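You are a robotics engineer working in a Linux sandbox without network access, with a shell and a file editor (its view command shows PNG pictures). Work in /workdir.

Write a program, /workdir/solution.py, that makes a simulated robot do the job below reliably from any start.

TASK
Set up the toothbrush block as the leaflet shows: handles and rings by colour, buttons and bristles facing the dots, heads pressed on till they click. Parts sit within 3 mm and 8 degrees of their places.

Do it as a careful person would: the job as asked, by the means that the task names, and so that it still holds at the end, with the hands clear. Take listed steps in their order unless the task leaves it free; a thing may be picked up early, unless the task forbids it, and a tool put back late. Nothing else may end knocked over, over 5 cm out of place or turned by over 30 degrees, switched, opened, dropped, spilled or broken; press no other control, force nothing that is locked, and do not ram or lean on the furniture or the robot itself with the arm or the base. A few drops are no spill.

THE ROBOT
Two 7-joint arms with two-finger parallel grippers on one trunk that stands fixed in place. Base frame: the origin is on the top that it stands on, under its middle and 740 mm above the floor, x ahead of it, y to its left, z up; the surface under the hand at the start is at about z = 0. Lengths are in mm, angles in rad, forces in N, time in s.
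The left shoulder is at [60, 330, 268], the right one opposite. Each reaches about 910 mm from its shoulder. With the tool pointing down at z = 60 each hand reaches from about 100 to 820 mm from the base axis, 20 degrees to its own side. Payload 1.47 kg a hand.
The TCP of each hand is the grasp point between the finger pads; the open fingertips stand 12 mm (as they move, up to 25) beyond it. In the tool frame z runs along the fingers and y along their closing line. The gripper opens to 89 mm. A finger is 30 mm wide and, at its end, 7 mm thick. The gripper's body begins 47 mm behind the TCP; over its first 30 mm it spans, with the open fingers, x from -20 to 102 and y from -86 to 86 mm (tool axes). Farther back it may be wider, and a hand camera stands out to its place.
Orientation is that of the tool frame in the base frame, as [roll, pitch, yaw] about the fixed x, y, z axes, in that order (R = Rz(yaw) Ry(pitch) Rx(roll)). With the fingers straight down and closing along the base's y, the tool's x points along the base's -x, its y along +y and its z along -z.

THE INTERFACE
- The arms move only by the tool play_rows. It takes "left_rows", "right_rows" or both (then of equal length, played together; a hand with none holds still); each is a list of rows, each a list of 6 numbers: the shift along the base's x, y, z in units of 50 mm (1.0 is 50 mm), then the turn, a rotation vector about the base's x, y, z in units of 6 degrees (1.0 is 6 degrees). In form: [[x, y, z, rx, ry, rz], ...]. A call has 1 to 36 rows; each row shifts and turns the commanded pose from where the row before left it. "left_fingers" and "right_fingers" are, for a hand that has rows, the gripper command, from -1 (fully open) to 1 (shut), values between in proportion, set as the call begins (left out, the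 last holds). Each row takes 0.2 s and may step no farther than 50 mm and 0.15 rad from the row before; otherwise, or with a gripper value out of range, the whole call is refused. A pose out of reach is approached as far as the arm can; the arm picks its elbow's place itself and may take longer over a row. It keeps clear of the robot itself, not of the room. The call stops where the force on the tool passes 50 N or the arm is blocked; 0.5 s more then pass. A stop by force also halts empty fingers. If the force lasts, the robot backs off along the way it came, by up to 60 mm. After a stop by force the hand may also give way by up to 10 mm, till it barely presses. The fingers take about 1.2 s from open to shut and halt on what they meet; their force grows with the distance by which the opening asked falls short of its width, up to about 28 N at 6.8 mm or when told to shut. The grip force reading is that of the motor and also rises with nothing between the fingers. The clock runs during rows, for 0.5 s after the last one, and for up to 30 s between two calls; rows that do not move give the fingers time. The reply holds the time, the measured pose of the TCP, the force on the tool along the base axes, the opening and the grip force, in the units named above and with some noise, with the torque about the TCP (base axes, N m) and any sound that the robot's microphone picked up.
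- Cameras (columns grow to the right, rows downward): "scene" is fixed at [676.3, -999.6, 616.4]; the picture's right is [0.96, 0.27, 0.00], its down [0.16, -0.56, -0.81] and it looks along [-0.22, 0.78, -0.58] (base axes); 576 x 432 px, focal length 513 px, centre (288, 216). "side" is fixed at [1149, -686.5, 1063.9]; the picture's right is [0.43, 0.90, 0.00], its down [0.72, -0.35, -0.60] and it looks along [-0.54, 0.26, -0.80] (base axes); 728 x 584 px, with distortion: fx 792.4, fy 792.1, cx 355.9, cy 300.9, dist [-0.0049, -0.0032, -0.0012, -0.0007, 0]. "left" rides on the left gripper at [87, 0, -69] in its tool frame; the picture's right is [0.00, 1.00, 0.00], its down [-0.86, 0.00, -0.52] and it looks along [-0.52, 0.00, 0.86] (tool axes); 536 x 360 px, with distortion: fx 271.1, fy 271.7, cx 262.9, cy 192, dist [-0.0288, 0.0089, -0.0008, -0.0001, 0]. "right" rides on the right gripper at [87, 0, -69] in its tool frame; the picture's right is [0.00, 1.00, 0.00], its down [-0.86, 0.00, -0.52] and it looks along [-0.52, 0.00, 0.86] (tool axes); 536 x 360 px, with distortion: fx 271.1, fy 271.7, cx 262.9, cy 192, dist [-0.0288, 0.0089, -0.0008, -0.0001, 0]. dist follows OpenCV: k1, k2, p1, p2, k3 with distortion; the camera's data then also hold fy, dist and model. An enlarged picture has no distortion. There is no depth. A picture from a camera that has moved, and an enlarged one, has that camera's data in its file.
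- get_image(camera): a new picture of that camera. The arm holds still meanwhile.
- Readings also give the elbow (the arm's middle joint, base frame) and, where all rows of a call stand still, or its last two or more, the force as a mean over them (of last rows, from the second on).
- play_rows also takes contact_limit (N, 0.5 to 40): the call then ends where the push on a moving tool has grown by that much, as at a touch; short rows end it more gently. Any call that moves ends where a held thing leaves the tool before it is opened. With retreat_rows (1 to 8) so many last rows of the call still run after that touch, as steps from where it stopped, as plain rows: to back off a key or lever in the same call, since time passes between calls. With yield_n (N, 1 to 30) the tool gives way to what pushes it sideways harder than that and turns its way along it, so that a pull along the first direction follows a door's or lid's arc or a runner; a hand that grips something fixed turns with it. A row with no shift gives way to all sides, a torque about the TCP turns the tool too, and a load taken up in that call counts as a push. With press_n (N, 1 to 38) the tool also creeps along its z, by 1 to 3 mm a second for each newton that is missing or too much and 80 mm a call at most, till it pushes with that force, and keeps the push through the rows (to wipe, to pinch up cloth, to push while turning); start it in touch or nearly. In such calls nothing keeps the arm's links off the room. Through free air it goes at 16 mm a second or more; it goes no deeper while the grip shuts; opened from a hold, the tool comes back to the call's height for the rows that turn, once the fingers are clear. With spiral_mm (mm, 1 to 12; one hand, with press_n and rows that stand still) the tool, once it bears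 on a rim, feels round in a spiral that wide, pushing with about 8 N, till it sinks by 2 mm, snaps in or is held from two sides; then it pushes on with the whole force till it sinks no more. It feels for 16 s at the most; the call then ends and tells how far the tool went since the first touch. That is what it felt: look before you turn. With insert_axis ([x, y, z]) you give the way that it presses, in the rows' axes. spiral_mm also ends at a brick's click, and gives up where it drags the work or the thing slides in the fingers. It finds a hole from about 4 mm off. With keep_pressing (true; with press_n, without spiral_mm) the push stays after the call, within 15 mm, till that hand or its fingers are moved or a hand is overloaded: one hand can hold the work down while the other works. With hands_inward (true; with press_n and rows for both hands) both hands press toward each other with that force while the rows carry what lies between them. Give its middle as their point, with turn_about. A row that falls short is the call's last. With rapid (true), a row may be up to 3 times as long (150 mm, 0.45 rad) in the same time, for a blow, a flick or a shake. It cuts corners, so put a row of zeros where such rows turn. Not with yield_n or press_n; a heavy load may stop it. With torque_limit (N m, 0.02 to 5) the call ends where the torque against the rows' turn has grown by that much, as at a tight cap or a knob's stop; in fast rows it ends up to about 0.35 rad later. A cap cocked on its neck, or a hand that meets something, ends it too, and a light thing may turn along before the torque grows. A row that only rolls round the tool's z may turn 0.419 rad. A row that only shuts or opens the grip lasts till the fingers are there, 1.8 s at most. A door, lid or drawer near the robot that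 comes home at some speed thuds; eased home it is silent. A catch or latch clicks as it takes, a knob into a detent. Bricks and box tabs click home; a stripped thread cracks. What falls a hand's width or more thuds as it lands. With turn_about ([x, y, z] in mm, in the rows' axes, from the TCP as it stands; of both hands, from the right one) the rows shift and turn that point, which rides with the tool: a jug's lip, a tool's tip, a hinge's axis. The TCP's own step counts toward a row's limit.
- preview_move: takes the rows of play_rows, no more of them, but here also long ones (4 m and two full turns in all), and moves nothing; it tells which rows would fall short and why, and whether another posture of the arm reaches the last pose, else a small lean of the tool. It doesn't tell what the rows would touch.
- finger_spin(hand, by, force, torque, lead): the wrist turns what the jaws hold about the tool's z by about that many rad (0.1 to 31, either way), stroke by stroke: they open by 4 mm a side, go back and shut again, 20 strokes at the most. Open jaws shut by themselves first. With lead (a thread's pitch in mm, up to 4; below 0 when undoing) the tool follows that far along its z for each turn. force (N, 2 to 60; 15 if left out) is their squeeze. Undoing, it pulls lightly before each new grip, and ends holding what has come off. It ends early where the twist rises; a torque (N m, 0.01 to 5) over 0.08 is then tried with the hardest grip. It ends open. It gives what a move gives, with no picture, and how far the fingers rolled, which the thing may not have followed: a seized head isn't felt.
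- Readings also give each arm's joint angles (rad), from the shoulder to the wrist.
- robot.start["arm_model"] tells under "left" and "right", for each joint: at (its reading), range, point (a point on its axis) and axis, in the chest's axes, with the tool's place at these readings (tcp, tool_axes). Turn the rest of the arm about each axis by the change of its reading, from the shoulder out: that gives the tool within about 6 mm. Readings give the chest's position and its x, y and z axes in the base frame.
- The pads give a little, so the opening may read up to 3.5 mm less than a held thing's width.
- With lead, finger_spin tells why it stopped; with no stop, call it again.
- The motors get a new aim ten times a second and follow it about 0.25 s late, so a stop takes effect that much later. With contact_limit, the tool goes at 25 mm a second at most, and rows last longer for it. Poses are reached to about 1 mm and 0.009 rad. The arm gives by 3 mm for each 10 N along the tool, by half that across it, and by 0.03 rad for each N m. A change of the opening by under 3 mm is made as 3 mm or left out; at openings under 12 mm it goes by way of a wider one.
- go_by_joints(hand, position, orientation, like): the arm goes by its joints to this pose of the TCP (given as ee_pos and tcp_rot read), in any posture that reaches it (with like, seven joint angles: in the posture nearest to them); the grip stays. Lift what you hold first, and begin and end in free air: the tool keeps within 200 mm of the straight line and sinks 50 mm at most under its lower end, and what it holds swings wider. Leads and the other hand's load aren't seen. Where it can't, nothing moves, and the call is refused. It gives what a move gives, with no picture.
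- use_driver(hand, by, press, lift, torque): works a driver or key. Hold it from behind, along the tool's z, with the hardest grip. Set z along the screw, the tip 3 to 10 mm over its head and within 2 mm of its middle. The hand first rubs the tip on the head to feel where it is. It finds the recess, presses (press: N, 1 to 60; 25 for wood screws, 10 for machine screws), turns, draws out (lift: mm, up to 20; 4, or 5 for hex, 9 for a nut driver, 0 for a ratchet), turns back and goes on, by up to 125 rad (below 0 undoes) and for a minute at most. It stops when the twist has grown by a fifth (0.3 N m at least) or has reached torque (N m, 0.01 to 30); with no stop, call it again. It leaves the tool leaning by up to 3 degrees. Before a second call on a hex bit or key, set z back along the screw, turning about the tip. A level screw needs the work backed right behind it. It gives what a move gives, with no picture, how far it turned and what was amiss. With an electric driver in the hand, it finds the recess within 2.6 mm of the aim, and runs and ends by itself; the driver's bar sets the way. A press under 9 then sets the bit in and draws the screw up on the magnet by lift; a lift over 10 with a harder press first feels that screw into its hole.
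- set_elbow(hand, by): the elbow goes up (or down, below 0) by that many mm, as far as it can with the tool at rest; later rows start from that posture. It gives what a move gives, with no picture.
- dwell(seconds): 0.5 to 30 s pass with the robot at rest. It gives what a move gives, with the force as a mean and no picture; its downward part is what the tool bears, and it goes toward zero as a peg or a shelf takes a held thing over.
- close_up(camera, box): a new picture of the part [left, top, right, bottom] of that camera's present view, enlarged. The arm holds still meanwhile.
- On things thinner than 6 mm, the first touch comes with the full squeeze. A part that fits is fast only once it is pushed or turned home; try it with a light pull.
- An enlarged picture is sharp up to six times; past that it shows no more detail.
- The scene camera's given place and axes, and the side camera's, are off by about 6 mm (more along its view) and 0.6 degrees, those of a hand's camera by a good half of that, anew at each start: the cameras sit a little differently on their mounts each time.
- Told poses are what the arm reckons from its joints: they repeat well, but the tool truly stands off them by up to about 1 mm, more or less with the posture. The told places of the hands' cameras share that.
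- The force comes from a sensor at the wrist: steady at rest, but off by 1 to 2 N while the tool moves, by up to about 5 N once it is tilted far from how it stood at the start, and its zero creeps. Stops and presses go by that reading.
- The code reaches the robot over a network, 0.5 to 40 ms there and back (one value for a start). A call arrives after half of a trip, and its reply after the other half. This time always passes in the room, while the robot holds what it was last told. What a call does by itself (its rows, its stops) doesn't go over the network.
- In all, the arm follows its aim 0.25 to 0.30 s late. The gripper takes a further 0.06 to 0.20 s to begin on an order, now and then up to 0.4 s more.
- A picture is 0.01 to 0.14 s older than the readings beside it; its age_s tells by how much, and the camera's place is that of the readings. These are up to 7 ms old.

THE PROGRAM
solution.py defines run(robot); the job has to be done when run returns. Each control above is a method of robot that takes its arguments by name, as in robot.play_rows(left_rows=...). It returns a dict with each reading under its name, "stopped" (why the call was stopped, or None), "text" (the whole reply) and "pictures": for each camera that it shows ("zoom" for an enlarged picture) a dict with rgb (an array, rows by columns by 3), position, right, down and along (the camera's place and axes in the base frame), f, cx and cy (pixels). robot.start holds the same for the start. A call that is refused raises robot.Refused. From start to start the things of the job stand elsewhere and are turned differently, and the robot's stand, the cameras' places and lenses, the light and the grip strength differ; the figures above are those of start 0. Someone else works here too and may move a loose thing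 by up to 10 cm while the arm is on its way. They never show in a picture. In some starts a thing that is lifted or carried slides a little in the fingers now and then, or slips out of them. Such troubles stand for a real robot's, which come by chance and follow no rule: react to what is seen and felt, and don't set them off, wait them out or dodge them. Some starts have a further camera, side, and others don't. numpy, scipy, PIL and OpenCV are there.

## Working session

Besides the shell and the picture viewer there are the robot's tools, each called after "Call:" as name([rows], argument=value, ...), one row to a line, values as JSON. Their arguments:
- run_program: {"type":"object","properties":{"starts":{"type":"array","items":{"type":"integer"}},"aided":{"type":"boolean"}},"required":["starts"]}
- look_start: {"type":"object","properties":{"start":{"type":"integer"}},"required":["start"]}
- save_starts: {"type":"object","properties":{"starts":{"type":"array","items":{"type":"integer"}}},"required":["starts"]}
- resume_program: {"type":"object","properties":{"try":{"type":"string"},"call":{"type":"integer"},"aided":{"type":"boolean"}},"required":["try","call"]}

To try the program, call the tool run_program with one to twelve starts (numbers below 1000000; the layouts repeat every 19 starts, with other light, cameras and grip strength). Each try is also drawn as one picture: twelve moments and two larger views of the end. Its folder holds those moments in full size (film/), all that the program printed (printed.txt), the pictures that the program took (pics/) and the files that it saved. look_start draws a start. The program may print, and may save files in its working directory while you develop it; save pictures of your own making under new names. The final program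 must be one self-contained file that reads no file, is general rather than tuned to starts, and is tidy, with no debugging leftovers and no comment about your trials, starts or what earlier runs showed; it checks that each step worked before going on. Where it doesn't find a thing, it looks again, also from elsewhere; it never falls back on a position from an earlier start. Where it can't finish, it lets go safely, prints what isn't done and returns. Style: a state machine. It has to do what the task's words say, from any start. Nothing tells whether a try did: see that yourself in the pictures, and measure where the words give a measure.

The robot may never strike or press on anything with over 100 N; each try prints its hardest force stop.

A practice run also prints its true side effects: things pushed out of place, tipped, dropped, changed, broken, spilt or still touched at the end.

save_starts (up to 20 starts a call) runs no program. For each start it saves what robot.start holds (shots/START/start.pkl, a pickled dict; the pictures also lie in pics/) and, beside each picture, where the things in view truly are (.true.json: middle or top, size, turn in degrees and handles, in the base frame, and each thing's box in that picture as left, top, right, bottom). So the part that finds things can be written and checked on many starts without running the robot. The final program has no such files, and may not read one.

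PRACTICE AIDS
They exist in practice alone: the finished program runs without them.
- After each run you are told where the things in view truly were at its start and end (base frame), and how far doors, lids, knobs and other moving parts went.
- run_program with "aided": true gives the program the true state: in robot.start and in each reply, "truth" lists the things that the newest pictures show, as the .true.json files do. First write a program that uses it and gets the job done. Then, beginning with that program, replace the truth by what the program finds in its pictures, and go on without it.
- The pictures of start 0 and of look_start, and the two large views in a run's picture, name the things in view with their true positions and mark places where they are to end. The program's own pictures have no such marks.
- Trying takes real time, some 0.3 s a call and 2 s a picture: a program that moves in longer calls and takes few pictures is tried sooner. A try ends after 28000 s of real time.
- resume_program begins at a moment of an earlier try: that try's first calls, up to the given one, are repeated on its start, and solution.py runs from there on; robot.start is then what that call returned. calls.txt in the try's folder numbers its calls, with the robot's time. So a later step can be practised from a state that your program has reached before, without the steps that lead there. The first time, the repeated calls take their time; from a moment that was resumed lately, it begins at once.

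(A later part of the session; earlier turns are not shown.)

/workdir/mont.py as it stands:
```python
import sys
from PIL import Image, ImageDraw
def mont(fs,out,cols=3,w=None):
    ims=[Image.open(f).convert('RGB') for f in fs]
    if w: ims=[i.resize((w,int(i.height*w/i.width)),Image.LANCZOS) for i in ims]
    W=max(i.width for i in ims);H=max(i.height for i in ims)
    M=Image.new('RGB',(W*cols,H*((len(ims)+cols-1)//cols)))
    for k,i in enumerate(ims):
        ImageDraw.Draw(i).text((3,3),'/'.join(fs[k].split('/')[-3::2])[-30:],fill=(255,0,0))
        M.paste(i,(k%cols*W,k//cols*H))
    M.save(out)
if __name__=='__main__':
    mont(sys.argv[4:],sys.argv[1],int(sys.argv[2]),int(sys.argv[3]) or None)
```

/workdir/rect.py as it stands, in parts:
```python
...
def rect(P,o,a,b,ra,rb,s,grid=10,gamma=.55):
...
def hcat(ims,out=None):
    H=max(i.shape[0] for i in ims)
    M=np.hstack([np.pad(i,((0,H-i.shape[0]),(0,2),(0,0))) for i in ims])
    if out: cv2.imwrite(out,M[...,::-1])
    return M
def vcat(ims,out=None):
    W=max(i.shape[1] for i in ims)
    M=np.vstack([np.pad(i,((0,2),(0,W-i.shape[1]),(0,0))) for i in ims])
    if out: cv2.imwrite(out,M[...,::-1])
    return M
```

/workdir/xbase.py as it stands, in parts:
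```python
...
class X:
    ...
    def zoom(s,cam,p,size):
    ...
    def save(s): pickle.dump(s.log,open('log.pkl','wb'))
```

```bash
cd /workdir; grep -v ^grip runs/004_start0/printed.txt | sed 's/{.stops so far[^}]*}//; s/it has an f.*//; s/ w 88.[0-9] 0.[0-9]//' | cut -c1-380 | head -40; python3 mont.py /tmp/a.png 4 490 $(ls runs/004_start0/pics/*zoom.png | sed -n '1p;4,18p')
```

```text
move [400 400 400] -> 2.8 [399.5, 361.1, 397.5] [3.089, 0.016, 3.112] F [0.2, 0.1, -0.4] w 80.9 0.1 q [0.538, -0.506, -0.412, 1.983, -0.25, 1.621, -3.014] stopped in row 10 (left hand): the force on the tool passed its limit at 69 N (the readings are from after the stop); the commanded pose is now the measured one 
move [ 340.5 -259.   253.7] -> 4.8 [339.6, -259.1, 252.9] [3.14, -0.023, 3.138] F [-0.3, -0.1, 0.3] q [-0.696, -0.885, 0.698, 2.491, 0.522, 1.449, 2.854] None 
zoom 1 right [ 425. -259.   30.] 1.53 times; 
move [ 443.  -259.   268.4] -> 7.1 [443.3, -258.7, 268.3] [-3.14, -0.457, -3.14] F [-0.3, -0.1, -0.5] q [-1.763, -0.424, 1.684, 1.773, 0.353, 1.791, 2.965] None 
zoom 2 right [ 425. -259.   30.] 1.53 times; 
move [ 416.9 -281.3  267.9] -> 10.4 [417.1, -281.1, 268.3] [-3.142, -0.279, -1.92] F [-0.1, 0.0, -0.2] q [-0.894, -0.545, 0.976, 2.19, 0.183, 1.381, 1.861] None 
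zoom 3 right [ 425. -259.   30.] 1.53 times; 
move [ 416.9 -236.7  267.9] -> 15.2 [416.9, -241.6, 268.2] [-3.142, -0.285, 2.185] F [-0.3, 0.2, -0.2] q [-2.119, -1.744, 0.709, 2.004, 1.297, 2.704, 3.06] None {'right hand out of reach, approached as far as the arm can': "row 17 (row 17: the arm would meet the robot's body; short by 2.0 mm and 0.122 rad)", 'stops so far': '1, the hardest at 69 N'}
zoom 4 right [ 425. -259.   30.] 1.52 times; 
move [ 456.9 -228.2  265. ] -> 16.8 [416.8, -241.4, 268.5] [-3.142, -0.286, 2.187] F [-0.3, 0.2, -0.1] q [-2.117, -1.742, 0.71, 2.002, 1.295, 2.704, 3.06] None {'right hand out of reach, approached as far as the arm can': "row 1 (row 1: the arm would meet the robot's body; short by 4.0 mm and 0.122 rad)", 'stops so far': '1, the hardest at 69 N'}
zoom 5 right [ 425. -259.   30.] 1.52 times; 
move [ 303.4 -154.1  216.6] -> 18.4 [416.8, -241.4, 268.5] [-3.142, -0.286, 2.187] F [-0.3, 0.2, -0.2] q [-2.117, -1.742, 0.71, 2.002, 1.295, 2.704, 3.06] None {'right hand out of reach, approached as far as the arm can': "row 1 (row 1: the arm would meet the robot's body; short by 19.0 mm and 0.14 rad)", 'stops so far': '1, the hardest at 69 N'}
zoom 6 right [ 275. -232.   79.] 2.28 times; 
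zoom 7 right [ 275. -232.  139.] 5.31 times; 
move [ 357.9 -232.   216.6] -> 20.1 [416.8, -241.4, 268.5] [-3.142, -0.286, 2.185] F [-0.2, 0.3, -0.1] q [-2.117, -1.742, 0.71, 2.002, 1.295, 2.704, 3.06] None {'right hand out of reach, approached as far as the arm can': "row 1 (row 1: the arm would meet the robot's body; short by 5.0 mm and 0.14 rad)", 'stops so far': '1, the hardest at 69 N'}
zoom 8 right [ 275. -232.   79.] 2.28 times; 
zoom 9 right [ 275. -232.  139.] 5.31 times; 
move [ 384.3 -113.   214.9] -> 23.2 [385.0, -117.1, 217.3] [3.138, 0.058, 3.103] F [0.2, -0.1, 0.1] q [-1.553, -1.991, 0.735, 2.231, 1.466, 2.424, 2.688] None {'right hand out of reach, approached as far as the arm can': "row 8 (row 8: the arm would meet the robot's body; short by 6.0 mm and 0.035 rad)", 'stops so far': '1, the hardest at 69 N'}
zoom 10 right [ 442. -113.   65.] 2.64 times; 
zoom 11 right [ 442. -113.  125.] 5.58 times; 
move [ 385.  -116.9  230. ] -> 24.8 [385.1, -116.8, 230.3] [3.138, 0.056, 3.101] F [-0.1, -0.1, 0.0] q [-1.548, -1.939, 0.731, 2.203, 1.426, 2.407, 2.683] None 
move [ 500.5 -457.   230. ] -> 27.2 [500.6, -457.4, 229.9] [3.138, 0.242, -3.14] F [-0.3, 0.4, -0.2] q [-2.115, -1.443, 1.084, 2.189, 1.407, 1.801, 1.946] None 
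move [ 500.5 -457.   139.2] -> 28.4 [500.4, -457.0, 139.0] [-3.136, 0.243, -3.138] F [0.0, 0.7, -0.1] q [-2.047, -1.555, 1.279, 2.321, 1.588, 1.686, 1.925] None 
zoom 12 right [ 541. -457.   44.] 3.76 times; 
move [ 534.  -496.9  139.2] -> 31.8 [533.6, -496.9, 139.4] [3.138, 0.237, -1.745] F [-0.3, 0.2, -0.1] q [-2.461, -1.365, 1.384, 1.88, 1.436, 1.888, 0.538] None 
zoom 13 right [ 541. -457.   44.] 3.77 times; 
move [ 533.8 -496.7  230. ] -> 33.8 [533.1, -496.6, 230.3] [3.14, 0.237, -1.747] F [-0.1, 0.3, 0.0] q [-2.501, -1.246, 1.257, 1.745, 1.319, 2.009, 0.586] None 
move [ 575.6 -457.   230. ] -> 36.8 [575.0, -457.4, 230.3] [-3.14, -0.503, -3.141] F [-0.4, -0.3, -0.3] q [-2.8, -1.358, 1.255, 0.922, 1.194, 2.332, 2.313] None 
move [ 575.6 -457.   161.2] -> 37.8 [575.5, -456.7, 161.3] [-3.141, -0.513, 3.14] F [-0.3, -0.4, -0.2] q [-2.717, -1.478, 1.3, 1.082, 1.222, 2.231, 2.293] None 
zoom 14 right [ 541. -457.   44.] 5.96 times; 
move [ 575.7 -456.9  230. ] -> 39.6 [575.5, -457.2, 230.1] [-3.141, -0.511, -3.141] F [-0.5, -0.2, 0.0] q [-2.813, -1.36, 1.25, 0.897, 1.204, 2.346, 2.321] None 
move [ 660.3 -488.   230. ] -> 41.2 [660.7, -488.2, 229.9] [3.138, 0.152, -3.14] F [-0.2, -0.1, 0.1] q [-2.58, -1.398, 1.223, 1.447, 1.562, 1.843, 2.241] None 
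move [ 660.3 -488.    78.4] -> 42.6 [660.7, -487.2, 78.1] [3.138, 0.152, -3.14] F [0.2, 0.2, 0.2] q [-2.484, -1.62, 1.407, 1.63, 1.738, 1.653, 2.189] None 
zoom 15 right [ 673. -488.    3.] 5.96 times; 
move [ 693.3 -488.    76.7] -> 45.0 [691.3, -488.4, 77.0] [-3.14, -0.265, 3.141] F [0.1, 0.6, 0.3] q [-3.063, -1.452, 1.625, 0.565, 1.332, 1.874, 2.63] None 
zoom 16 right [ 673. -488.    3.] 5.96 times; 
move [ 691.8 -487.9  230. ] -> 46.7 [689.2, -487.4, 105.4] [-3.133, -0.256, 3.14] F [-0.3, -0.1, 0.2] q [-3.039, -1.41, 1.606, 0.597, 1.316, 1.902, 2.615] None {'right hand out of reach, approached as far as the arm can': 'row 1 (row 1: joint 1 at its end (1 is at the shoulder); short by 10.0 mm and 0.0 rad)', 'stops so far': '1, the hardest at 69 N'}
move [ 592.9 -307.8  230. ] -> 48.7 [593.2, -308.4, 230.8] [3.141, 0.15, -2.796] F [-0.1, 0.1, -0.3] q [-1.962, -1.241, 1.274, 1.838, 1.3, 1.681, 2.07] None 
move [ 592.9 -307.8  108.7] -> 49.9 [593.4, -307.5, 108.0] [3.138, 0.155, -2.796] F [0.4, 0.2, 0.0] q [-1.925, -1.379, 1.478, 1.99, 1.499, 1.513, 2.009] None 
zoom 17 right [ 617. -299.   18.] 4.99 times; 
```

View /tmp/a.png

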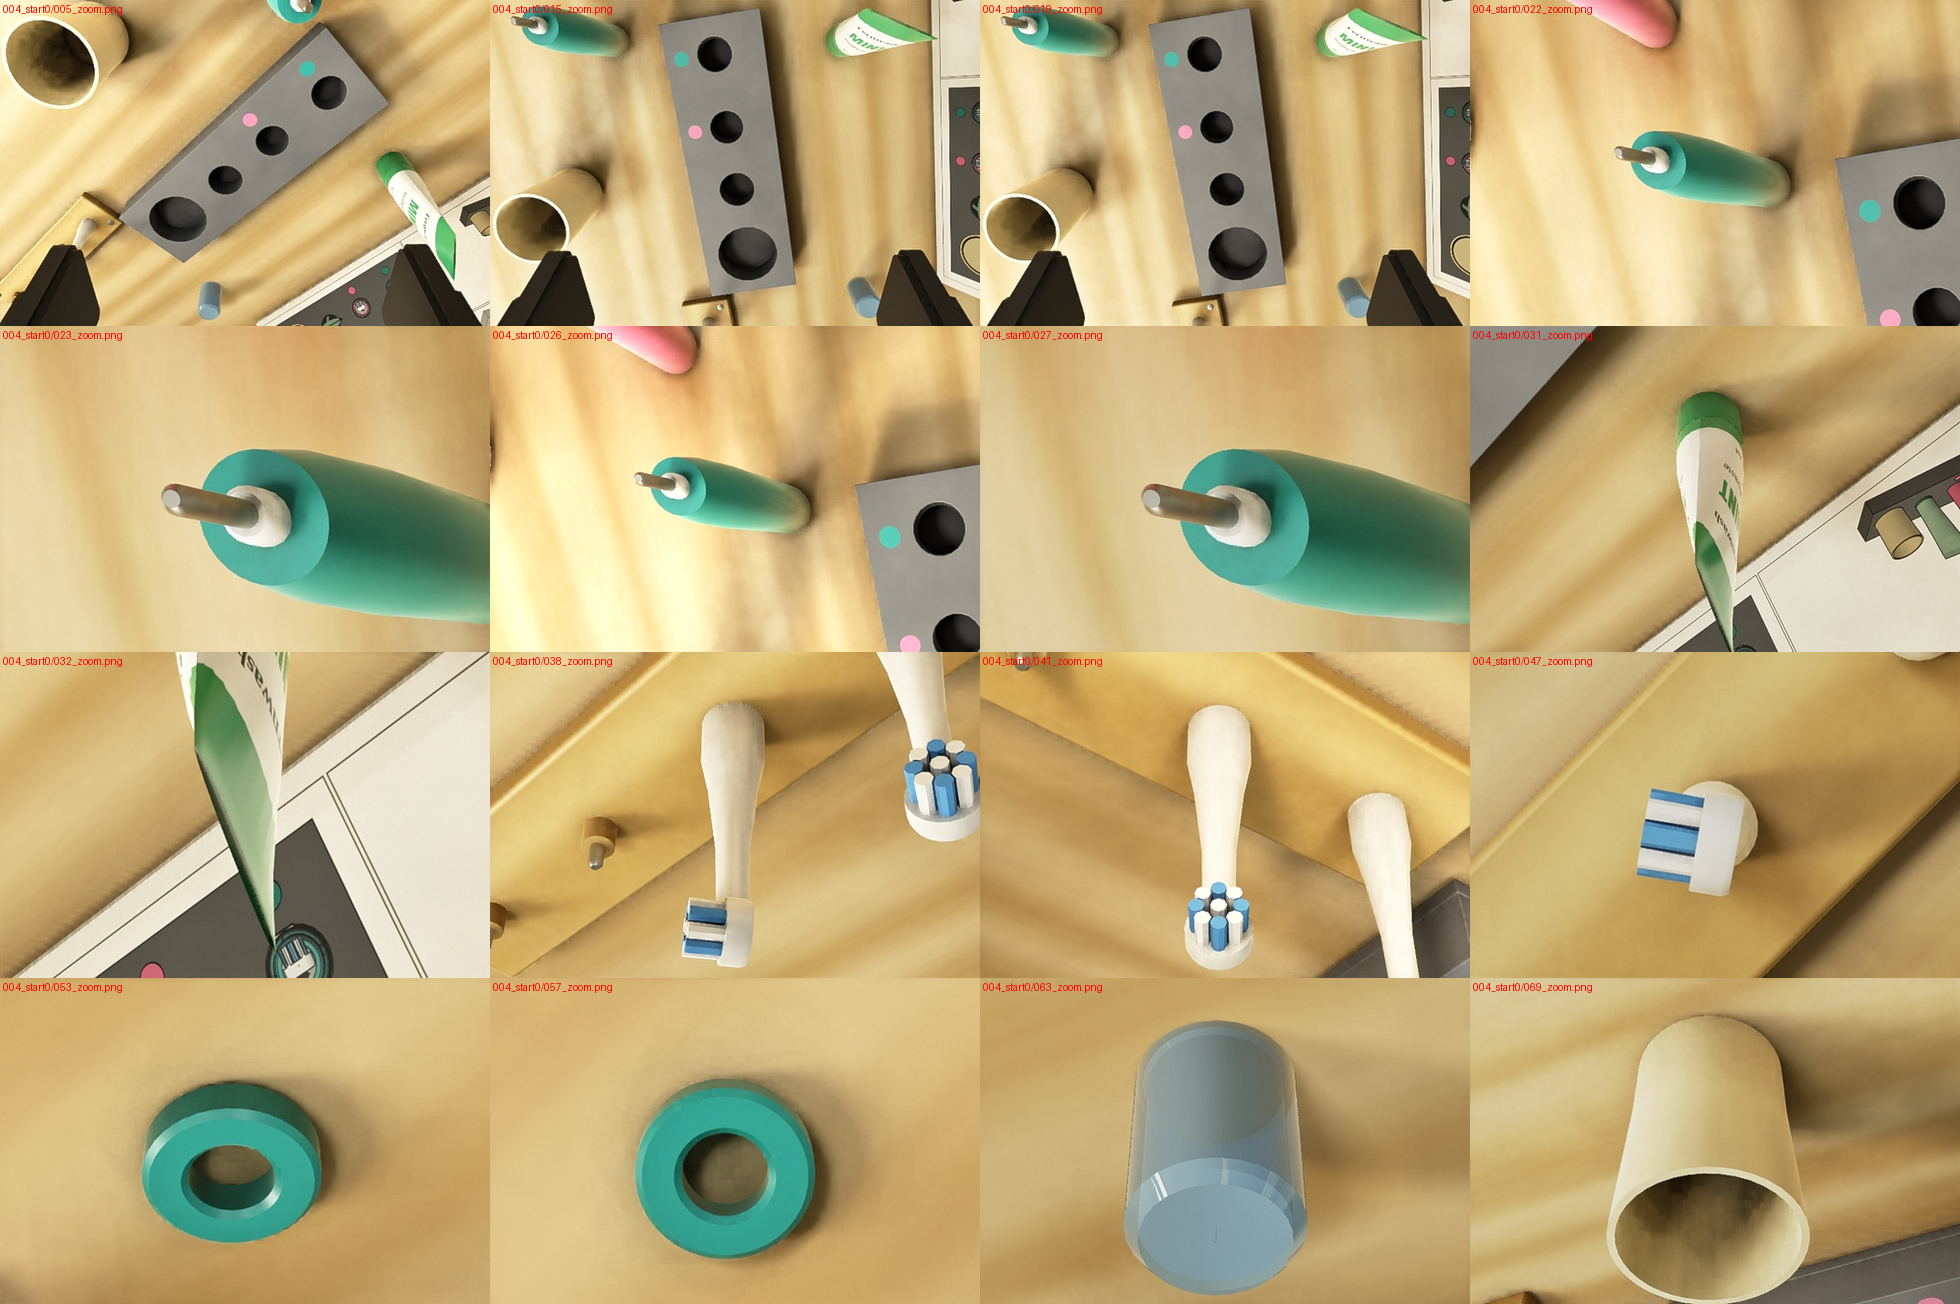

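```bash
cd /workdir; cat xbase.py > solution.py; cat >> solution.py <<'E'
def run(robot):
    import io,contextlib
    x=X(robot); names=[]
    with contextlib.redirect_stdout(io.StringIO()):
      for t in robot.start['truth']:
        if t['name'] in('toothbrush block',): continue
        x.zoom('side',t['centre'],max(t['size'])*1.1); names.append(t)
      x.zoom('side',[0,0,60],220); names.append({'name':'pole','centre':[0,0,60]})
    x.save(); pickle.dump(names,open('names.pkl','wb'))
E
```

```text
(no output)
```

Call:
run_program(starts=[7,11,5,1], aided=true)

```text
start 7: the program ran to its end; ended at 1 s after 12 calls; force stops 0; side effects: none; picture: runs/005_start7/film.png
truly, at the start (base frame, mm): toothbrush block middle [306.0, 354.0, 15.0], turned 163.0 degrees; teal toothbrush handle middle [458.0, 477.0, 79.0], turned -99.0 degrees; teal marker ring middle [110.0, 61.0, 13.0], turned -131.0 degrees; brush cover middle [20.0, 189.0, 18.0], turned -1.0 degrees; pink toothbrush handle middle [500.0, 430.0, 79.0], turned -141.0 degrees; pink marker ring middle [42.0, 69.0, 9.0], turned -9.0 degrees; brush cover middle [314.0, -2.0, 18.0], turned 70.0 degrees; rinsing beaker middle [166.0, 241.0, 43.0], turned 147.0 degrees; mint toothpaste tube middle [360.0, 531.0, 65.0], turned 128.0 degrees; brush head middle [180.0, 167.0, 44.0], turned -165.0 degrees; brush head middle [144.0, 131.0, 44.0], turned -100.0 degrees; leaflet middle [594.0, 185.0, 133.0], turned -144.0 degrees
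truly, at the end (base frame, mm): toothbrush block middle [306.0, 354.0, 15.0], turned 163.0 degrees; teal toothbrush handle middle [458.0, 477.0, 79.0], turned -99.0 degrees; teal marker ring middle [110.0, 61.0, 13.0], turned -131.0 degrees; brush cover middle [20.0, 189.0, 18.0], turned -1.0 degrees; pink toothbrush handle middle [500.0, 430.0, 79.0], turned -141.0 degrees; pink marker ring middle [42.0, 69.0, 9.0], turned -9.0 degrees; brush cover middle [314.0, -2.0, 18.0], turned 70.0 degrees; rinsing beaker middle [166.0, 241.0, 43.0], turned 147.0 degrees; mint toothpaste tube middle [360.0, 531.0, 65.0], turned 128.0 degrees; brush head middle [180.0, 167.0, 44.0], turned -165.0 degrees; brush head middle [144.0, 131.0, 44.0], turned -100.0 degrees; leaflet middle [594.0, 185.0, 133.0], turned -144.0 degrees

start 11: the program ran to its end; ended at 1 s after 12 calls; force stops 0; side effects: none; picture: runs/005_start11/film.png
truly, at the start (base frame, mm): toothbrush block middle [287.0, -203.0, 15.0], turned 152.0 degrees; teal toothbrush handle middle [187.0, 9.0, 79.0], turned -38.0 degrees; teal marker ring middle [460.0, -378.0, 3.0], turned 173.0 degrees; brush cover middle [665.0, -324.0, 18.0], turned 59.0 degrees; pink toothbrush handle middle [95.0, -15.0, 79.0], turned -82.0 degrees; pink marker ring middle [368.0, -532.0, 3.0], turned -34.0 degrees; brush cover middle [492.0, -211.0, 18.0], turned -147.0 degrees; rinsing beaker middle [265.0, -455.0, 43.0], turned 56.0 degrees; mint toothpaste tube middle [125.0, 122.0, 65.0], turned -117.0 degrees; brush head middle [399.0, -385.0, 44.0], turned -75.0 degrees; brush head middle [435.0, -421.0, 44.0], turned -10.0 degrees; leaflet middle [510.0, -30.0, 133.0], turned -46.0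 degrees
truly, at the end (base frame, mm): toothbrush block middle [287.0, -203.0, 15.0], turned 152.0 degrees; teal toothbrush handle middle [187.0, 9.0, 79.0], turned -38.0 degrees; teal marker ring middle [460.0, -378.0, 3.0], turned 173.0 degrees; brush cover middle [665.0, -324.0, 18.0], turned 59.0 degrees; pink toothbrush handle middle [95.0, -15.0, 79.0], turned -82.0 degrees; pink marker ring middle [368.0, -532.0, 3.0], turned -34.0 degrees; brush cover middle [492.0, -211.0, 18.0], turned -147.0 degrees; rinsing beaker middle [265.0, -455.0, 43.0], turned 56.0 degrees; mint toothpaste tube middle [125.0, 122.0, 65.0], turned -117.0 degrees; brush head middle [399.0, -385.0, 44.0], turned -75.0 degrees; brush head middle [435.0, -421.0, 44.0], turned -10.0 degrees; leaflet middle [510.0, -30.0, 133.0], turned -46.0 degrees

start 5: the program ran to its end; ended at 0 s after 12 calls; force stops 0; side effects: none; picture: runs/005_start5/film.png
truly, at the start (base frame, mm): toothbrush block middle [301.0, -307.0, 15.0], turned 40.0 degrees; teal toothbrush handle middle [159.0, -174.0, 79.0], turned 15.0 degrees; teal marker ring middle [552.0, -552.0, 13.0], turned -130.0 degrees; brush cover middle [338.0, -413.0, 18.0], turned 97.0 degrees; pink toothbrush handle middle [95.0, -132.0, 79.0], turned -83.0 degrees; pink marker ring middle [412.0, -684.0, 3.0], turned 116.0 degrees; brush cover middle [698.0, -366.0, 18.0], turned 32.0 degrees; rinsing beaker middle [577.0, -690.0, 43.0], turned 63.0 degrees; mint toothpaste tube middle [261.0, -92.0, 65.0], turned -59.0 degrees; brush head middle [470.0, -456.0, 44.0], turned -75.0 degrees; brush head middle [506.0, -492.0, 44.0], turned -10.0 degrees; leaflet middle [532.0, -91.0, 133.0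], turned -62.0 degrees
truly, at the end (base frame, mm): toothbrush block middle [301.0, -307.0, 15.0], turned 40.0 degrees; teal toothbrush handle middle [159.0, -174.0, 79.0], turned 15.0 degrees; teal marker ring middle [552.0, -552.0, 13.0], turned -130.0 degrees; brush cover middle [338.0, -413.0, 18.0], turned 97.0 degrees; pink toothbrush handle middle [95.0, -132.0, 79.0], turned -83.0 degrees; pink marker ring middle [412.0, -684.0, 3.0], turned 116.0 degrees; brush cover middle [698.0, -366.0, 18.0], turned 32.0 degrees; rinsing beaker middle [577.0, -690.0, 43.0], turned 63.0 degrees; mint toothpaste tube middle [261.0, -92.0, 65.0], turned -59.0 degrees; brush head middle [470.0, -456.0, 44.0], turned -75.0 degrees; brush head middle [506.0, -492.0, 44.0], turned -10.0 degrees; leaflet middle [532.0, -91.0, 133.0], turned -62.0 degrees

start 1: the program ran to its end; ended at 0 s after 12 calls; force stops 0; side effects: none; picture: runs/005_start1/film.png
truly, at the start (base frame, mm): toothbrush block middle [262.0, 82.0, 15.0], turned -129.0 degrees; teal toothbrush handle middle [165.0, 242.0, 79.0], turned -33.0 degrees; teal marker ring middle [83.0, -179.0, 3.0], turned -155.0 degrees; brush cover middle [390.0, -181.0, 18.0], turned -14.0 degrees; pink toothbrush handle middle [308.0, 378.0, 79.0], turned -91.0 degrees; pink marker ring middle [143.0, -188.0, 3.0], turned 36.0 degrees; brush cover middle [243.0, -425.0, 18.0], turned -105.0 degrees; rinsing beaker middle [310.0, -330.0, 43.0], turned -100.0 degrees; mint toothpaste tube middle [259.0, 316.0, 65.0], turned 90.0 degrees; brush head middle [209.0, -155.0, 44.0], turned -120.0 degrees; brush head middle [209.0, -206.0, 44.0], turned -55.0 degrees; leaflet middle [558.0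, 59.0, 133.0], turned -92.0 degrees
truly, at the end (base frame, mm): toothbrush block middle [262.0, 82.0, 15.0], turned -129.0 degrees; teal toothbrush handle middle [165.0, 242.0, 79.0], turned -33.0 degrees; teal marker ring middle [83.0, -179.0, 3.0], turned -155.0 degrees; brush cover middle [390.0, -181.0, 18.0], turned -14.0 degrees; pink toothbrush handle middle [308.0, 378.0, 79.0], turned -91.0 degrees; pink marker ring middle [143.0, -188.0, 3.0], turned 36.0 degrees; brush cover middle [243.0, -425.0, 18.0], turned -105.0 degrees; rinsing beaker middle [310.0, -330.0, 43.0], turned -100.0 degrees; mint toothpaste tube middle [259.0, 316.0, 65.0], turned 90.0 degrees; brush head middle [209.0, -155.0, 44.0], turned -120.0 degrees; brush head middle [209.0, -206.0, 44.0], turned -55.0 degrees; leaflet middle [558.0, 59.0, 133.0], turned -92.0 degrees
```

```bash
cd /workdir; cat > t1.py <<'E'
from rect import *
def get(s,name,k=0):
    L=pickle.load(open(f'runs/005_start{s}/log.pkl','rb'));N=pickle.load(open(f'runs/005_start{s}/names.pkl','rb'))
    i=[j for j,n in enumerate(N) if name in n['name']][k]; return L[i][2]['pictures']['zoom'],N[i]
def side(s,name,k,w,h,sc,g=10):
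    P,t=get(s,name,k); c=np.array(t['centre'])*[1,1,0]; d=c-P['position']; a=np.array([d[1],-d[0],0]); a/=np.linalg.norm(a)
    return rect(P,c,a,[0,0,-1],(-w,w),(-h,20),sc,g,.8)
def top(s,name,z,w,sc):
    P,t=get(s,name); return rect(P,[0,0,z],[1,0,0],[0,-1,0],(-w,w),(-w*.6,w*.6),sc,20,.5)
if __name__=='__main__':
  vcat([hcat([side(7,'teal tooth',0,30,175,4),side(7,'tube',0,35,175,4),side(5,'teal tooth',0,35,175,4),side(11,'head',0,20,90,7),side(11,'head',1,20,90,7),side(11,'beaker',0,45,110,5)]),
  hcat([top(1,'pole',90,120,2.5),side(7,'pole',0,120,160,2.5,20),side(11,'pole',0,120,160,2.5,20)])],'/tmp/a.png')
E
python3 t1.py
```

```text
(no output)
```

View /tmp/a.png

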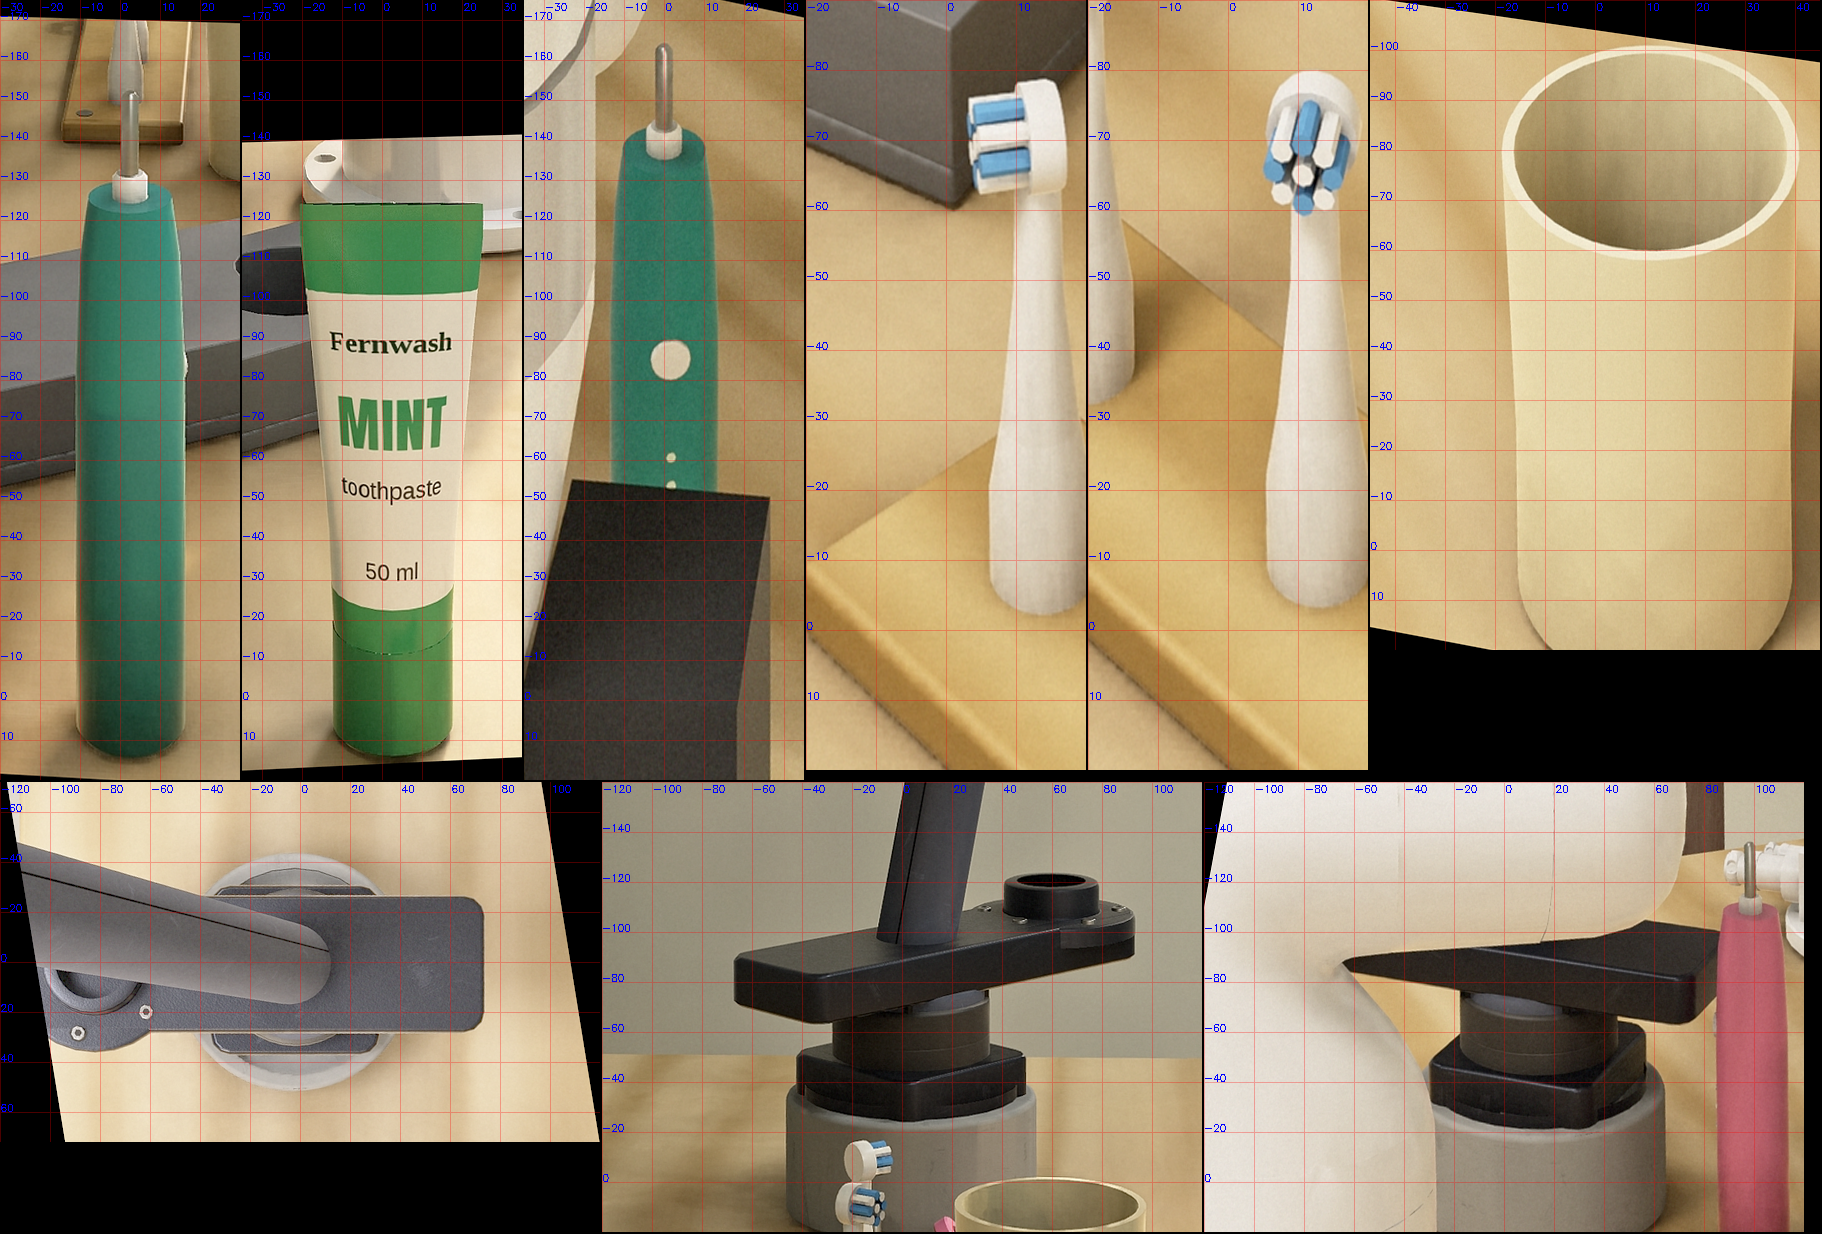

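```bash
cd /workdir; cat > truth.py <<'E'
import json,glob,pickle,numpy as np
def truth(s):
    th={}
    for f in sorted(glob.glob(f'/workdir/shots/{s}/pics/*.true.json')):
        for t in json.load(open(f))['things']: th[(t['name'],tuple(t['centre']))]=t
    return list(th.values())
def start(s): return pickle.load(open(f'/workdir/shots/{s}/start.pkl','rb'))
E
cat > t2.py <<'E'
from rect import *
from truth import *
ims=[]
for s in range(19):
    T=truth(s); H=[np.array(t['centre']) for t in T if 'head' in t['name']]; d=H[0]-H[1]; d[2]=0; d/=np.linalg.norm(d)
    u=np.array([-d[1],d[0],0]); u*=np.sign(u[0]); v=np.array([u[1],-u[0],0])
    st=start(s)
    im=rect(st['pictures']['scene'],[0,0,0],v,-u,(-900,1100),(-850,450),.2,200,.9)
    for h,c in(('left',(255,0,0)),('right',(0,0,255))):
        for p in ([60,330 if h=='left' else -330,0],st[h+'_ee_pos']): cv2.circle(im,(int((np.dot(p,v)+900)*.2),int((850-np.dot(p,u))*.2)),4,c,-1)
    cv2.putText(im,str(s),(30,40),0,.8,(255,255,0),2); ims.append(im)
    print(s,{c:len(json.load(open(f'shots/{s}/pics/000_{c}.true.json'))['things']) for c in st['pictures']})
vcat([hcat(ims[i:i+5]) for i in range(0,19,5)],'/tmp/a.png')
E
python3 t2.py
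```

```text
0 {'scene': 12, 'right': 12, 'left': 12, 'side': 12}
1 {'scene': 12, 'right': 12, 'left': 12, 'side': 12}
2 {'scene': 12, 'right': 12, 'left': 12, 'side': 12}
3 {'scene': 12, 'right': 12, 'left': 12, 'side': 12}
4 {'scene': 12, 'right': 12, 'left': 12, 'side': 12}
5 {'scene': 12, 'right': 12, 'left': 12, 'side': 12}
6 {'scene': 12, 'right': 12, 'left': 12, 'side': 12}
7 {'scene': 12, 'right': 12, 'left': 12, 'side': 12}
8 {'scene': 12, 'right': 12, 'left': 12, 'side': 12}
9 {'scene': 12, 'right': 12, 'left': 12, 'side': 12}
10 {'scene': 12, 'right': 12, 'left': 12, 'side': 12}
11 {'scene': 12, 'right': 12, 'left': 12, 'side': 12}
12 {'scene': 12, 'right': 12, 'left': 12, 'side': 12}
13 {'scene': 12, 'right': 12, 'left': 12, 'side': 12}
14 {'scene': 12, 'right': 12, 'left': 12, 'side': 12}
15 {'scene': 12, 'right': 12, 'left': 12, 'side': 12}
16 {'scene': 12, 'right': 12, 'left': 12, 'side': 12}
17 {'scene': 12, 'right': 12, 'left': 12, 'side': 12}
18 {'scene': 12, 'right': 12, 'left': 12, 'side': 12}
```

View /tmp/a.png

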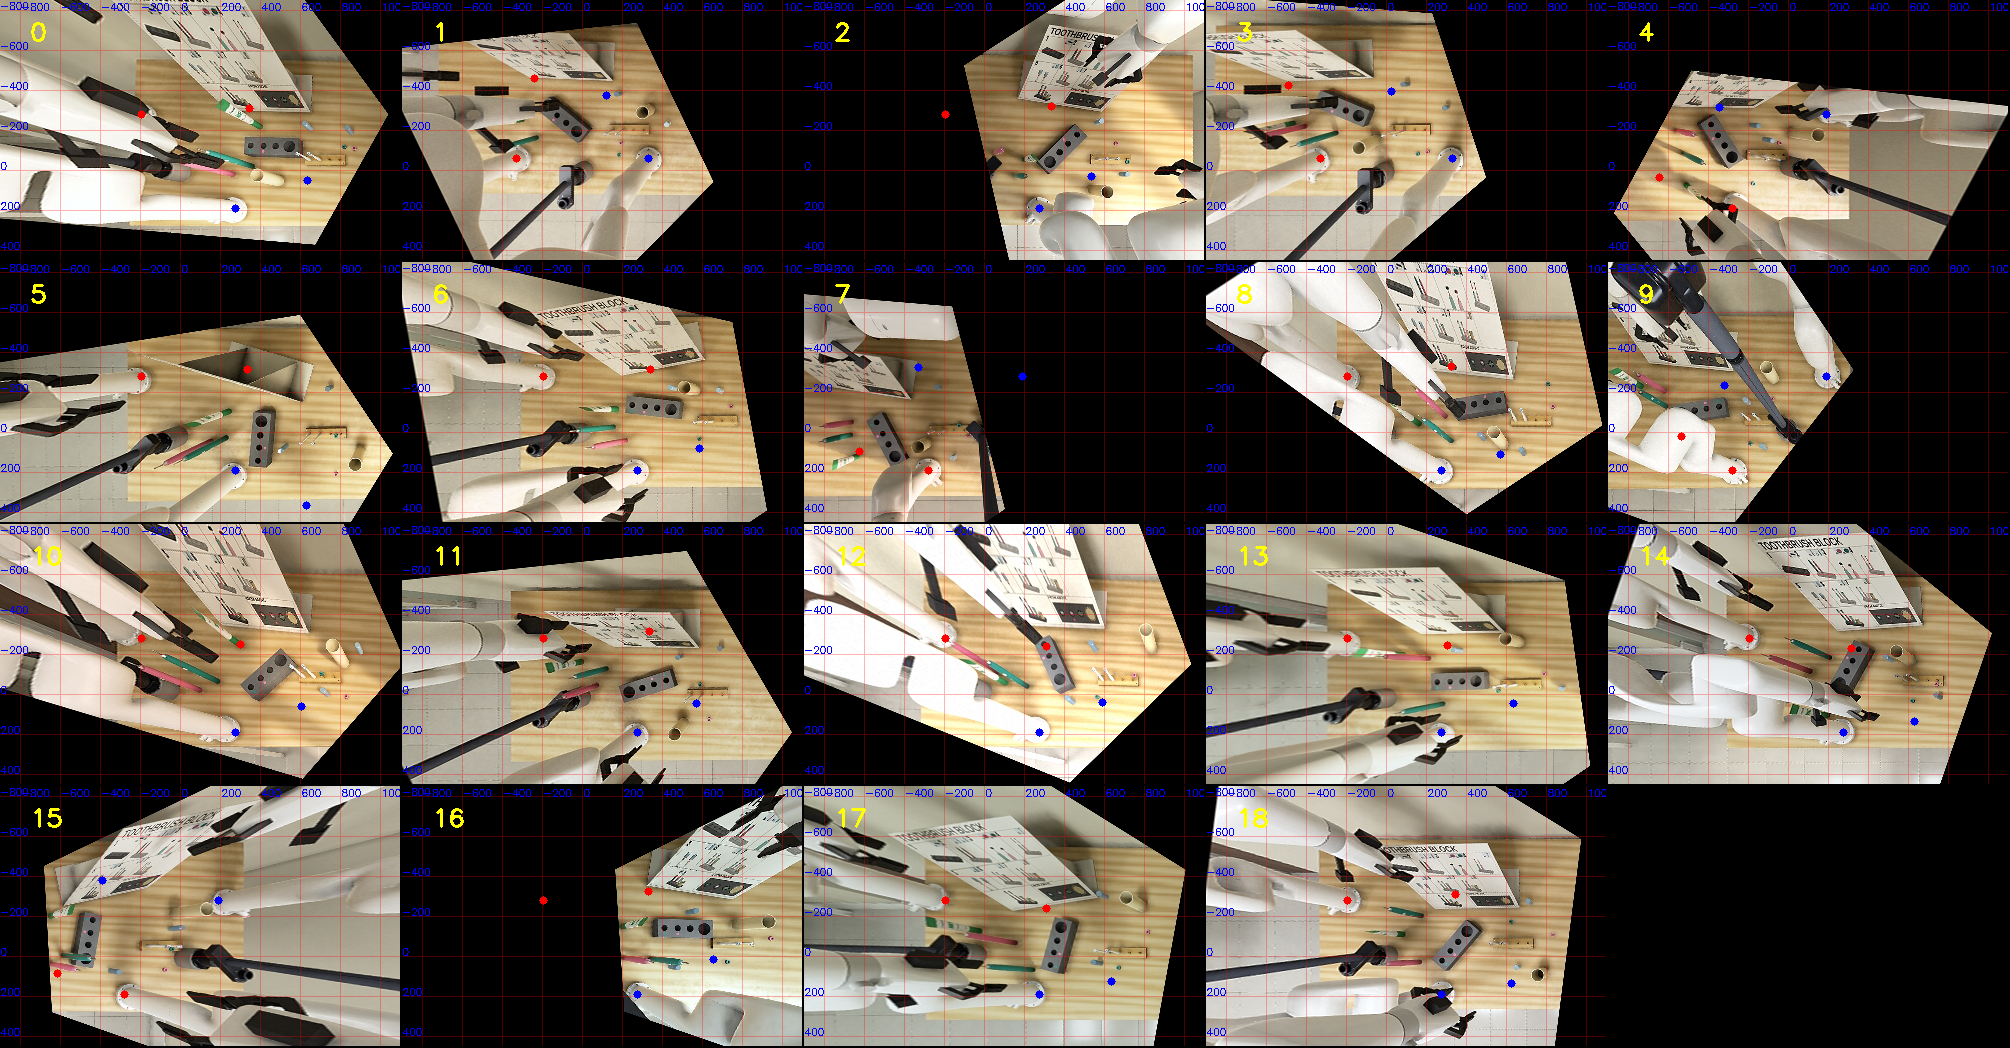

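```bash
cd /workdir; mkdir -p src; cat > src/a_head.py <<'E'
"""Sets up the toothbrush block: handles, rings, heads, covers, tube and beaker, in that order.

Lengths are in mm, angles in rad, poses are 4 x 4 matrices in the base frame.  A part's own frame
has its origin in the middle of its foot, z along its axis and -y toward its button or bristles.
"""
import itertools
from dataclasses import dataclass, field

import cv2
import numpy as np
from scipy.optimize import least_squares
from scipy.spatial import ConvexHull
from scipy.spatial.transform import Rotation

HANDS = ("left", "right")
DEG = np.pi / 180
UP = np.array([0.0, 0.0, 1.0])


class Setback(Exception):
    """A step did not work and has to be taken up afresh."""


# --------------------------------------------------------------------------- poses

def frame(shift=(0, 0, 0), turn=(0, 0, 0)):
    pose = np.eye(4)
    pose[:3, :3] = cv2.Rodrigues(np.array(turn, float))[0]
    pose[:3, 3] = shift
    return pose


def upright(x, y, z=0.0, yaw=0.0):
    return frame((x, y, z), (0, 0, yaw))


def inverse(pose):
    return np.linalg.inv(pose)


def apply(pose, points):
    return np.asarray(points, float) @ pose[:3, :3].T + pose[:3, 3]


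def shifted(pose, by):
    moved = np.array(pose)
    moved[..., :3, 3] += by
    return moved


def raised(pose, by):
    return shifted(pose, by * UP)


def turn_between(start, end):
    """The rotation vector, in base axes, that turns one pose's axes into the other's."""
    return Rotation.from_matrix(end[..., :3, :3] @ np.swapaxes(start[..., :3, :3], -1, -2)).as_rotvec()


def yaw_of(pose):
    return np.arctan2(pose[1, 0] - pose[0, 1], pose[0, 0] + pose[1, 1])


def tilt_of(pose):
    return np.arccos(np.clip(pose[2, 2], -1, 1))


def wrapped(angle, period=2 * np.pi):
    return (angle + period / 2) % period - period / 2


def length(vectors):
    return np.linalg.norm(vectors, axis=-1)


def unit(vectors):
    return vectors / np.maximum(length(vectors), 1e-9)[..., None]


def tool_down(azimuth, lean=0.0):
    """Fingers down with the camera toward the azimuth; a lean above 0 raises the camera's side."""
    return frame(turn=(0, 0, azimuth)) @ frame(turn=(np.pi, 0, 0)) @ frame(turn=(0, lean, 0))


# --------------------------------------------------------------------------- kinematics

class Chain:
    """One arm's kinematics, for many postures at once."""

    def __init__(self, model, chest):
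        self.zero = np.array(model["at"])
        self.low, self.high = np.array(model["range"]).T
        self.points = apply(chest, model["point"])
        self.axes = unit(np.array(model["axis"]) @ chest[:3, :3].T)
        self.cross = np.array([np.cross(np.eye(3), axis) for axis in self.axes])
        tool = frame(model["tcp"], Rotation.from_matrix(np.array(model["tool_axes"]).T).as_rotvec())
        self.tool = chest @ tool
        self.shoulder = self.points[1]

    def forward(self, joints):
        """Tool poses, joint places and joint axes for postures (n, 7)."""
        angles = np.atleast_2d(joints) - self.zero
        link = np.tile(np.eye(4), (len(angles), 1, 1))
        step = link.copy()
        points, axes = [], []
        for point, axis, cross, angle in zip(self.points, self.axes, self.cross, angles.T[:, :, None, None]):
            points.append(link[:, :3, :3] @ point + link[:, :3, 3])
            axes.append(link[:, :3, :3] @ axis)
            step[:, :3, :3] = np.eye(3) + np.sin(angle) * cross + (1 - np.cos(angle)) * (cross @ cross)
            step[:, :3, 3] = point - step[:, :3, :3] @ point
            link = link @ step
        return link @ self.tool, np.stack(points, 1), np.stack(axes, 1)

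    def elbow_up(self, poses):
        """Rough postures with the elbow up, to start the solver from."""
        way = poses[:, :3, 3] - 247 * poses[:, :3, 2] - self.shoulder
        joints = np.tile([0.0, 0.0, 0.0, 1.3, 0.0, 1.3, 0.0], (len(poses), 1))
        joints[:, 0] = np.arctan2(way[:, 1], way[:, 0]) * np.sign(self.axes[0, 2])
        tools, _, axes = self.forward(joints)
        joints[:, 6] = np.sum(turn_between(tools, poses) * axes[:, 6], axis=1)
        return joints

    def solve(self, poses, seed=None):
        """Postures for tool poses (n, 4, 4), and which of them are sound and clear of the joints' ends."""
        joints = self.elbow_up(poses) if seed is None else np.array(np.broadcast_to(seed, (len(poses), 7)))
        free = [0, 1, 3, 4, 5, 6]
        unsolved = np.arange(len(poses))
        for _ in range(25):
            tools, points, axes = self.forward(joints[unsolved])
            miss = np.hstack([(poses[unsolved, :3, 3] - tools[:, :3, 3]) / 300, turn_between(tools, poses[unsolved])])
            slope = np.concatenate([np.cross(axes, tools[:, None, :3, 3] - points) / 300, axes], 2)[:, free]
            step = np.linalg.solve(slope @ slope.transpose(0, 2, 1) + 1e-3 * np.eye(6), slope @ miss[..., None])[..., 0]
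            joints[unsolved[:, None], free] += step / np.maximum(1, 2.5 * np.abs(step).max(1))[:, None]
            unsolved = unsolved[length(miss) > 2e-3]
            if not len(unsolved):
                break
        joints[:, ::2] = wrapped(joints[:, ::2])
        sound = np.all((joints > self.low + 0.1) & (joints < self.high - 0.1), axis=1)
        sound[unsolved] = False
        return joints, sound
E
cat > t3.py <<'E'
exec(open('src/a_head.py').read())
from truth import *
import time
for s in (0,7):
  st=start(s); chest=frame(st['chest position']); chest[:3,:3]=np.array(st['chest axes']).T
  for h in HANDS:
    c=Chain(st['arm_model'][h],chest)
    T,P,A=c.forward(np.zeros(7)); print(h,T[0].round(1)[:3].tolist(),P[0].round(1).tolist(),A[0].round(2).tolist())
    T,P,A=c.forward([0,0,0,1.3,0,1.3,0]); print(h,T[0].round(1)[:3].tolist())
from rect import *
L=pickle.load(open('runs/004_start0/log.pkl','rb'))
B=upright(425,-259,30,-46*DEG)
vcat([rect(L[i][2]['pictures']['zoom'],B[:3,3],B[:3,0],-B[:3,1],(-140,140),(-50,50),5,10,.7) for i in (1,3)],'/tmp/a.png')
E
python3 t3.py
```

```text
left [[-1.0, 0.0, -0.0, -41.2], [-0.0, -1.0, 0.0, 330.1], [-0.0, 0.0, 1.0, 1150.1]] [[59.8, 330.1, 267.8], [59.8, 330.1, 267.8], [59.8, 330.1, 560.8], [112.3, 330.2, 560.8], [34.7, 330.1, 903.3], [34.7, 330.1, 903.3], [-41.3, 330.1, 1000.3]] [[0.0, 0.0, -1.0], [-0.0, 1.0, 0.0], [0.0, 0.0, -1.0], [-0.0, 1.0, -0.0], [0.0, -0.0, -1.0], [-0.0, 1.0, -0.0], [0.0, -0.0, -1.0]]
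left [[0.9, 0.0, 0.5, 613.8], [0.0, -1.0, 0.0, 330.3], [0.5, 0.0, -0.9, 554.8]]
right [[-1.0, 0.0, -0.0, -41.0], [-0.0, -1.0, 0.0, -330.0], [-0.0, 0.0, 1.0, 1150.0]] [[60.0, -329.9, 267.8], [60.0, -329.9, 267.8], [60.0, -329.9, 560.9], [112.6, -329.9, 560.8], [35.0, -329.9, 903.2], [35.0, -329.9, 903.2], [-41.0, -330.0, 1000.2]] [[0.0, 0.0, 1.0], [-0.0, 1.0, 0.0], [-0.0, -0.0, 1.0], [-0.0, 1.0, -0.0], [-0.0, 0.0, 1.0], [-0.0, 1.0, -0.0], [-0.0, 0.0, 1.0]]
right [[0.9, 0.0, 0.5, 614.1], [0.0, -1.0, 0.0, -329.7], [0.5, -0.0, -0.9, 554.8]]
left [[-1.0, 0.0, -0.0, -41.2], [-0.0, -1.0, 0.0, 330.1], [-0.0, 0.0, 1.0, 1150.4]] [[59.8, 330.0, 268.0], [59.8, 330.0, 268.0], [59.8, 330.0, 561.0], [112.3, 330.1, 561.1], [34.8, 330.0, 903.6], [34.8, 330.0, 903.6], [-41.1, 330.0, 1000.6]] [[0.0, 0.0, -1.0], [-0.0, 1.0, 0.0], [0.0, -0.0, -1.0], [-0.0, 1.0, -0.0], [0.0, -0.0, -1.0], [-0.0, 1.0, -0.0], [0.0, -0.0, -1.0]]
left [[0.9, 0.0, 0.5, 614.0], [0.0, -1.0, 0.0, 330.3], [0.5, 0.0, -0.9, 555.1]]
right [[-1.0, 0.0, -0.0, -41.0], [-0.0, -1.0, -0.0, -330.0], [-0.0, -0.0, 1.0, 1150.4]] [[60.0, -330.0, 268.0], [60.0, -330.0, 268.0], [59.9, -330.0, 561.0], [112.4, -330.0, 561.1], [34.9, -330.0, 903.6], [34.9, -330.0, 903.6], [-41.0, -330.0, 1000.6]] [[0.0, 0.0, 1.0], [-0.0, 1.0, 0.0], [-0.0, -0.0, 1.0], [-0.0, 1.0, -0.0], [-0.0, 0.0, 1.0], [-0.0, 1.0, -0.0], [-0.0, -0.0, 1.0]]
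right [[0.9, 0.0, 0.5, 614.1], [0.0, -1.0, 0.0, -329.9], [0.5, -0.0, -0.9, 555.0]]
```

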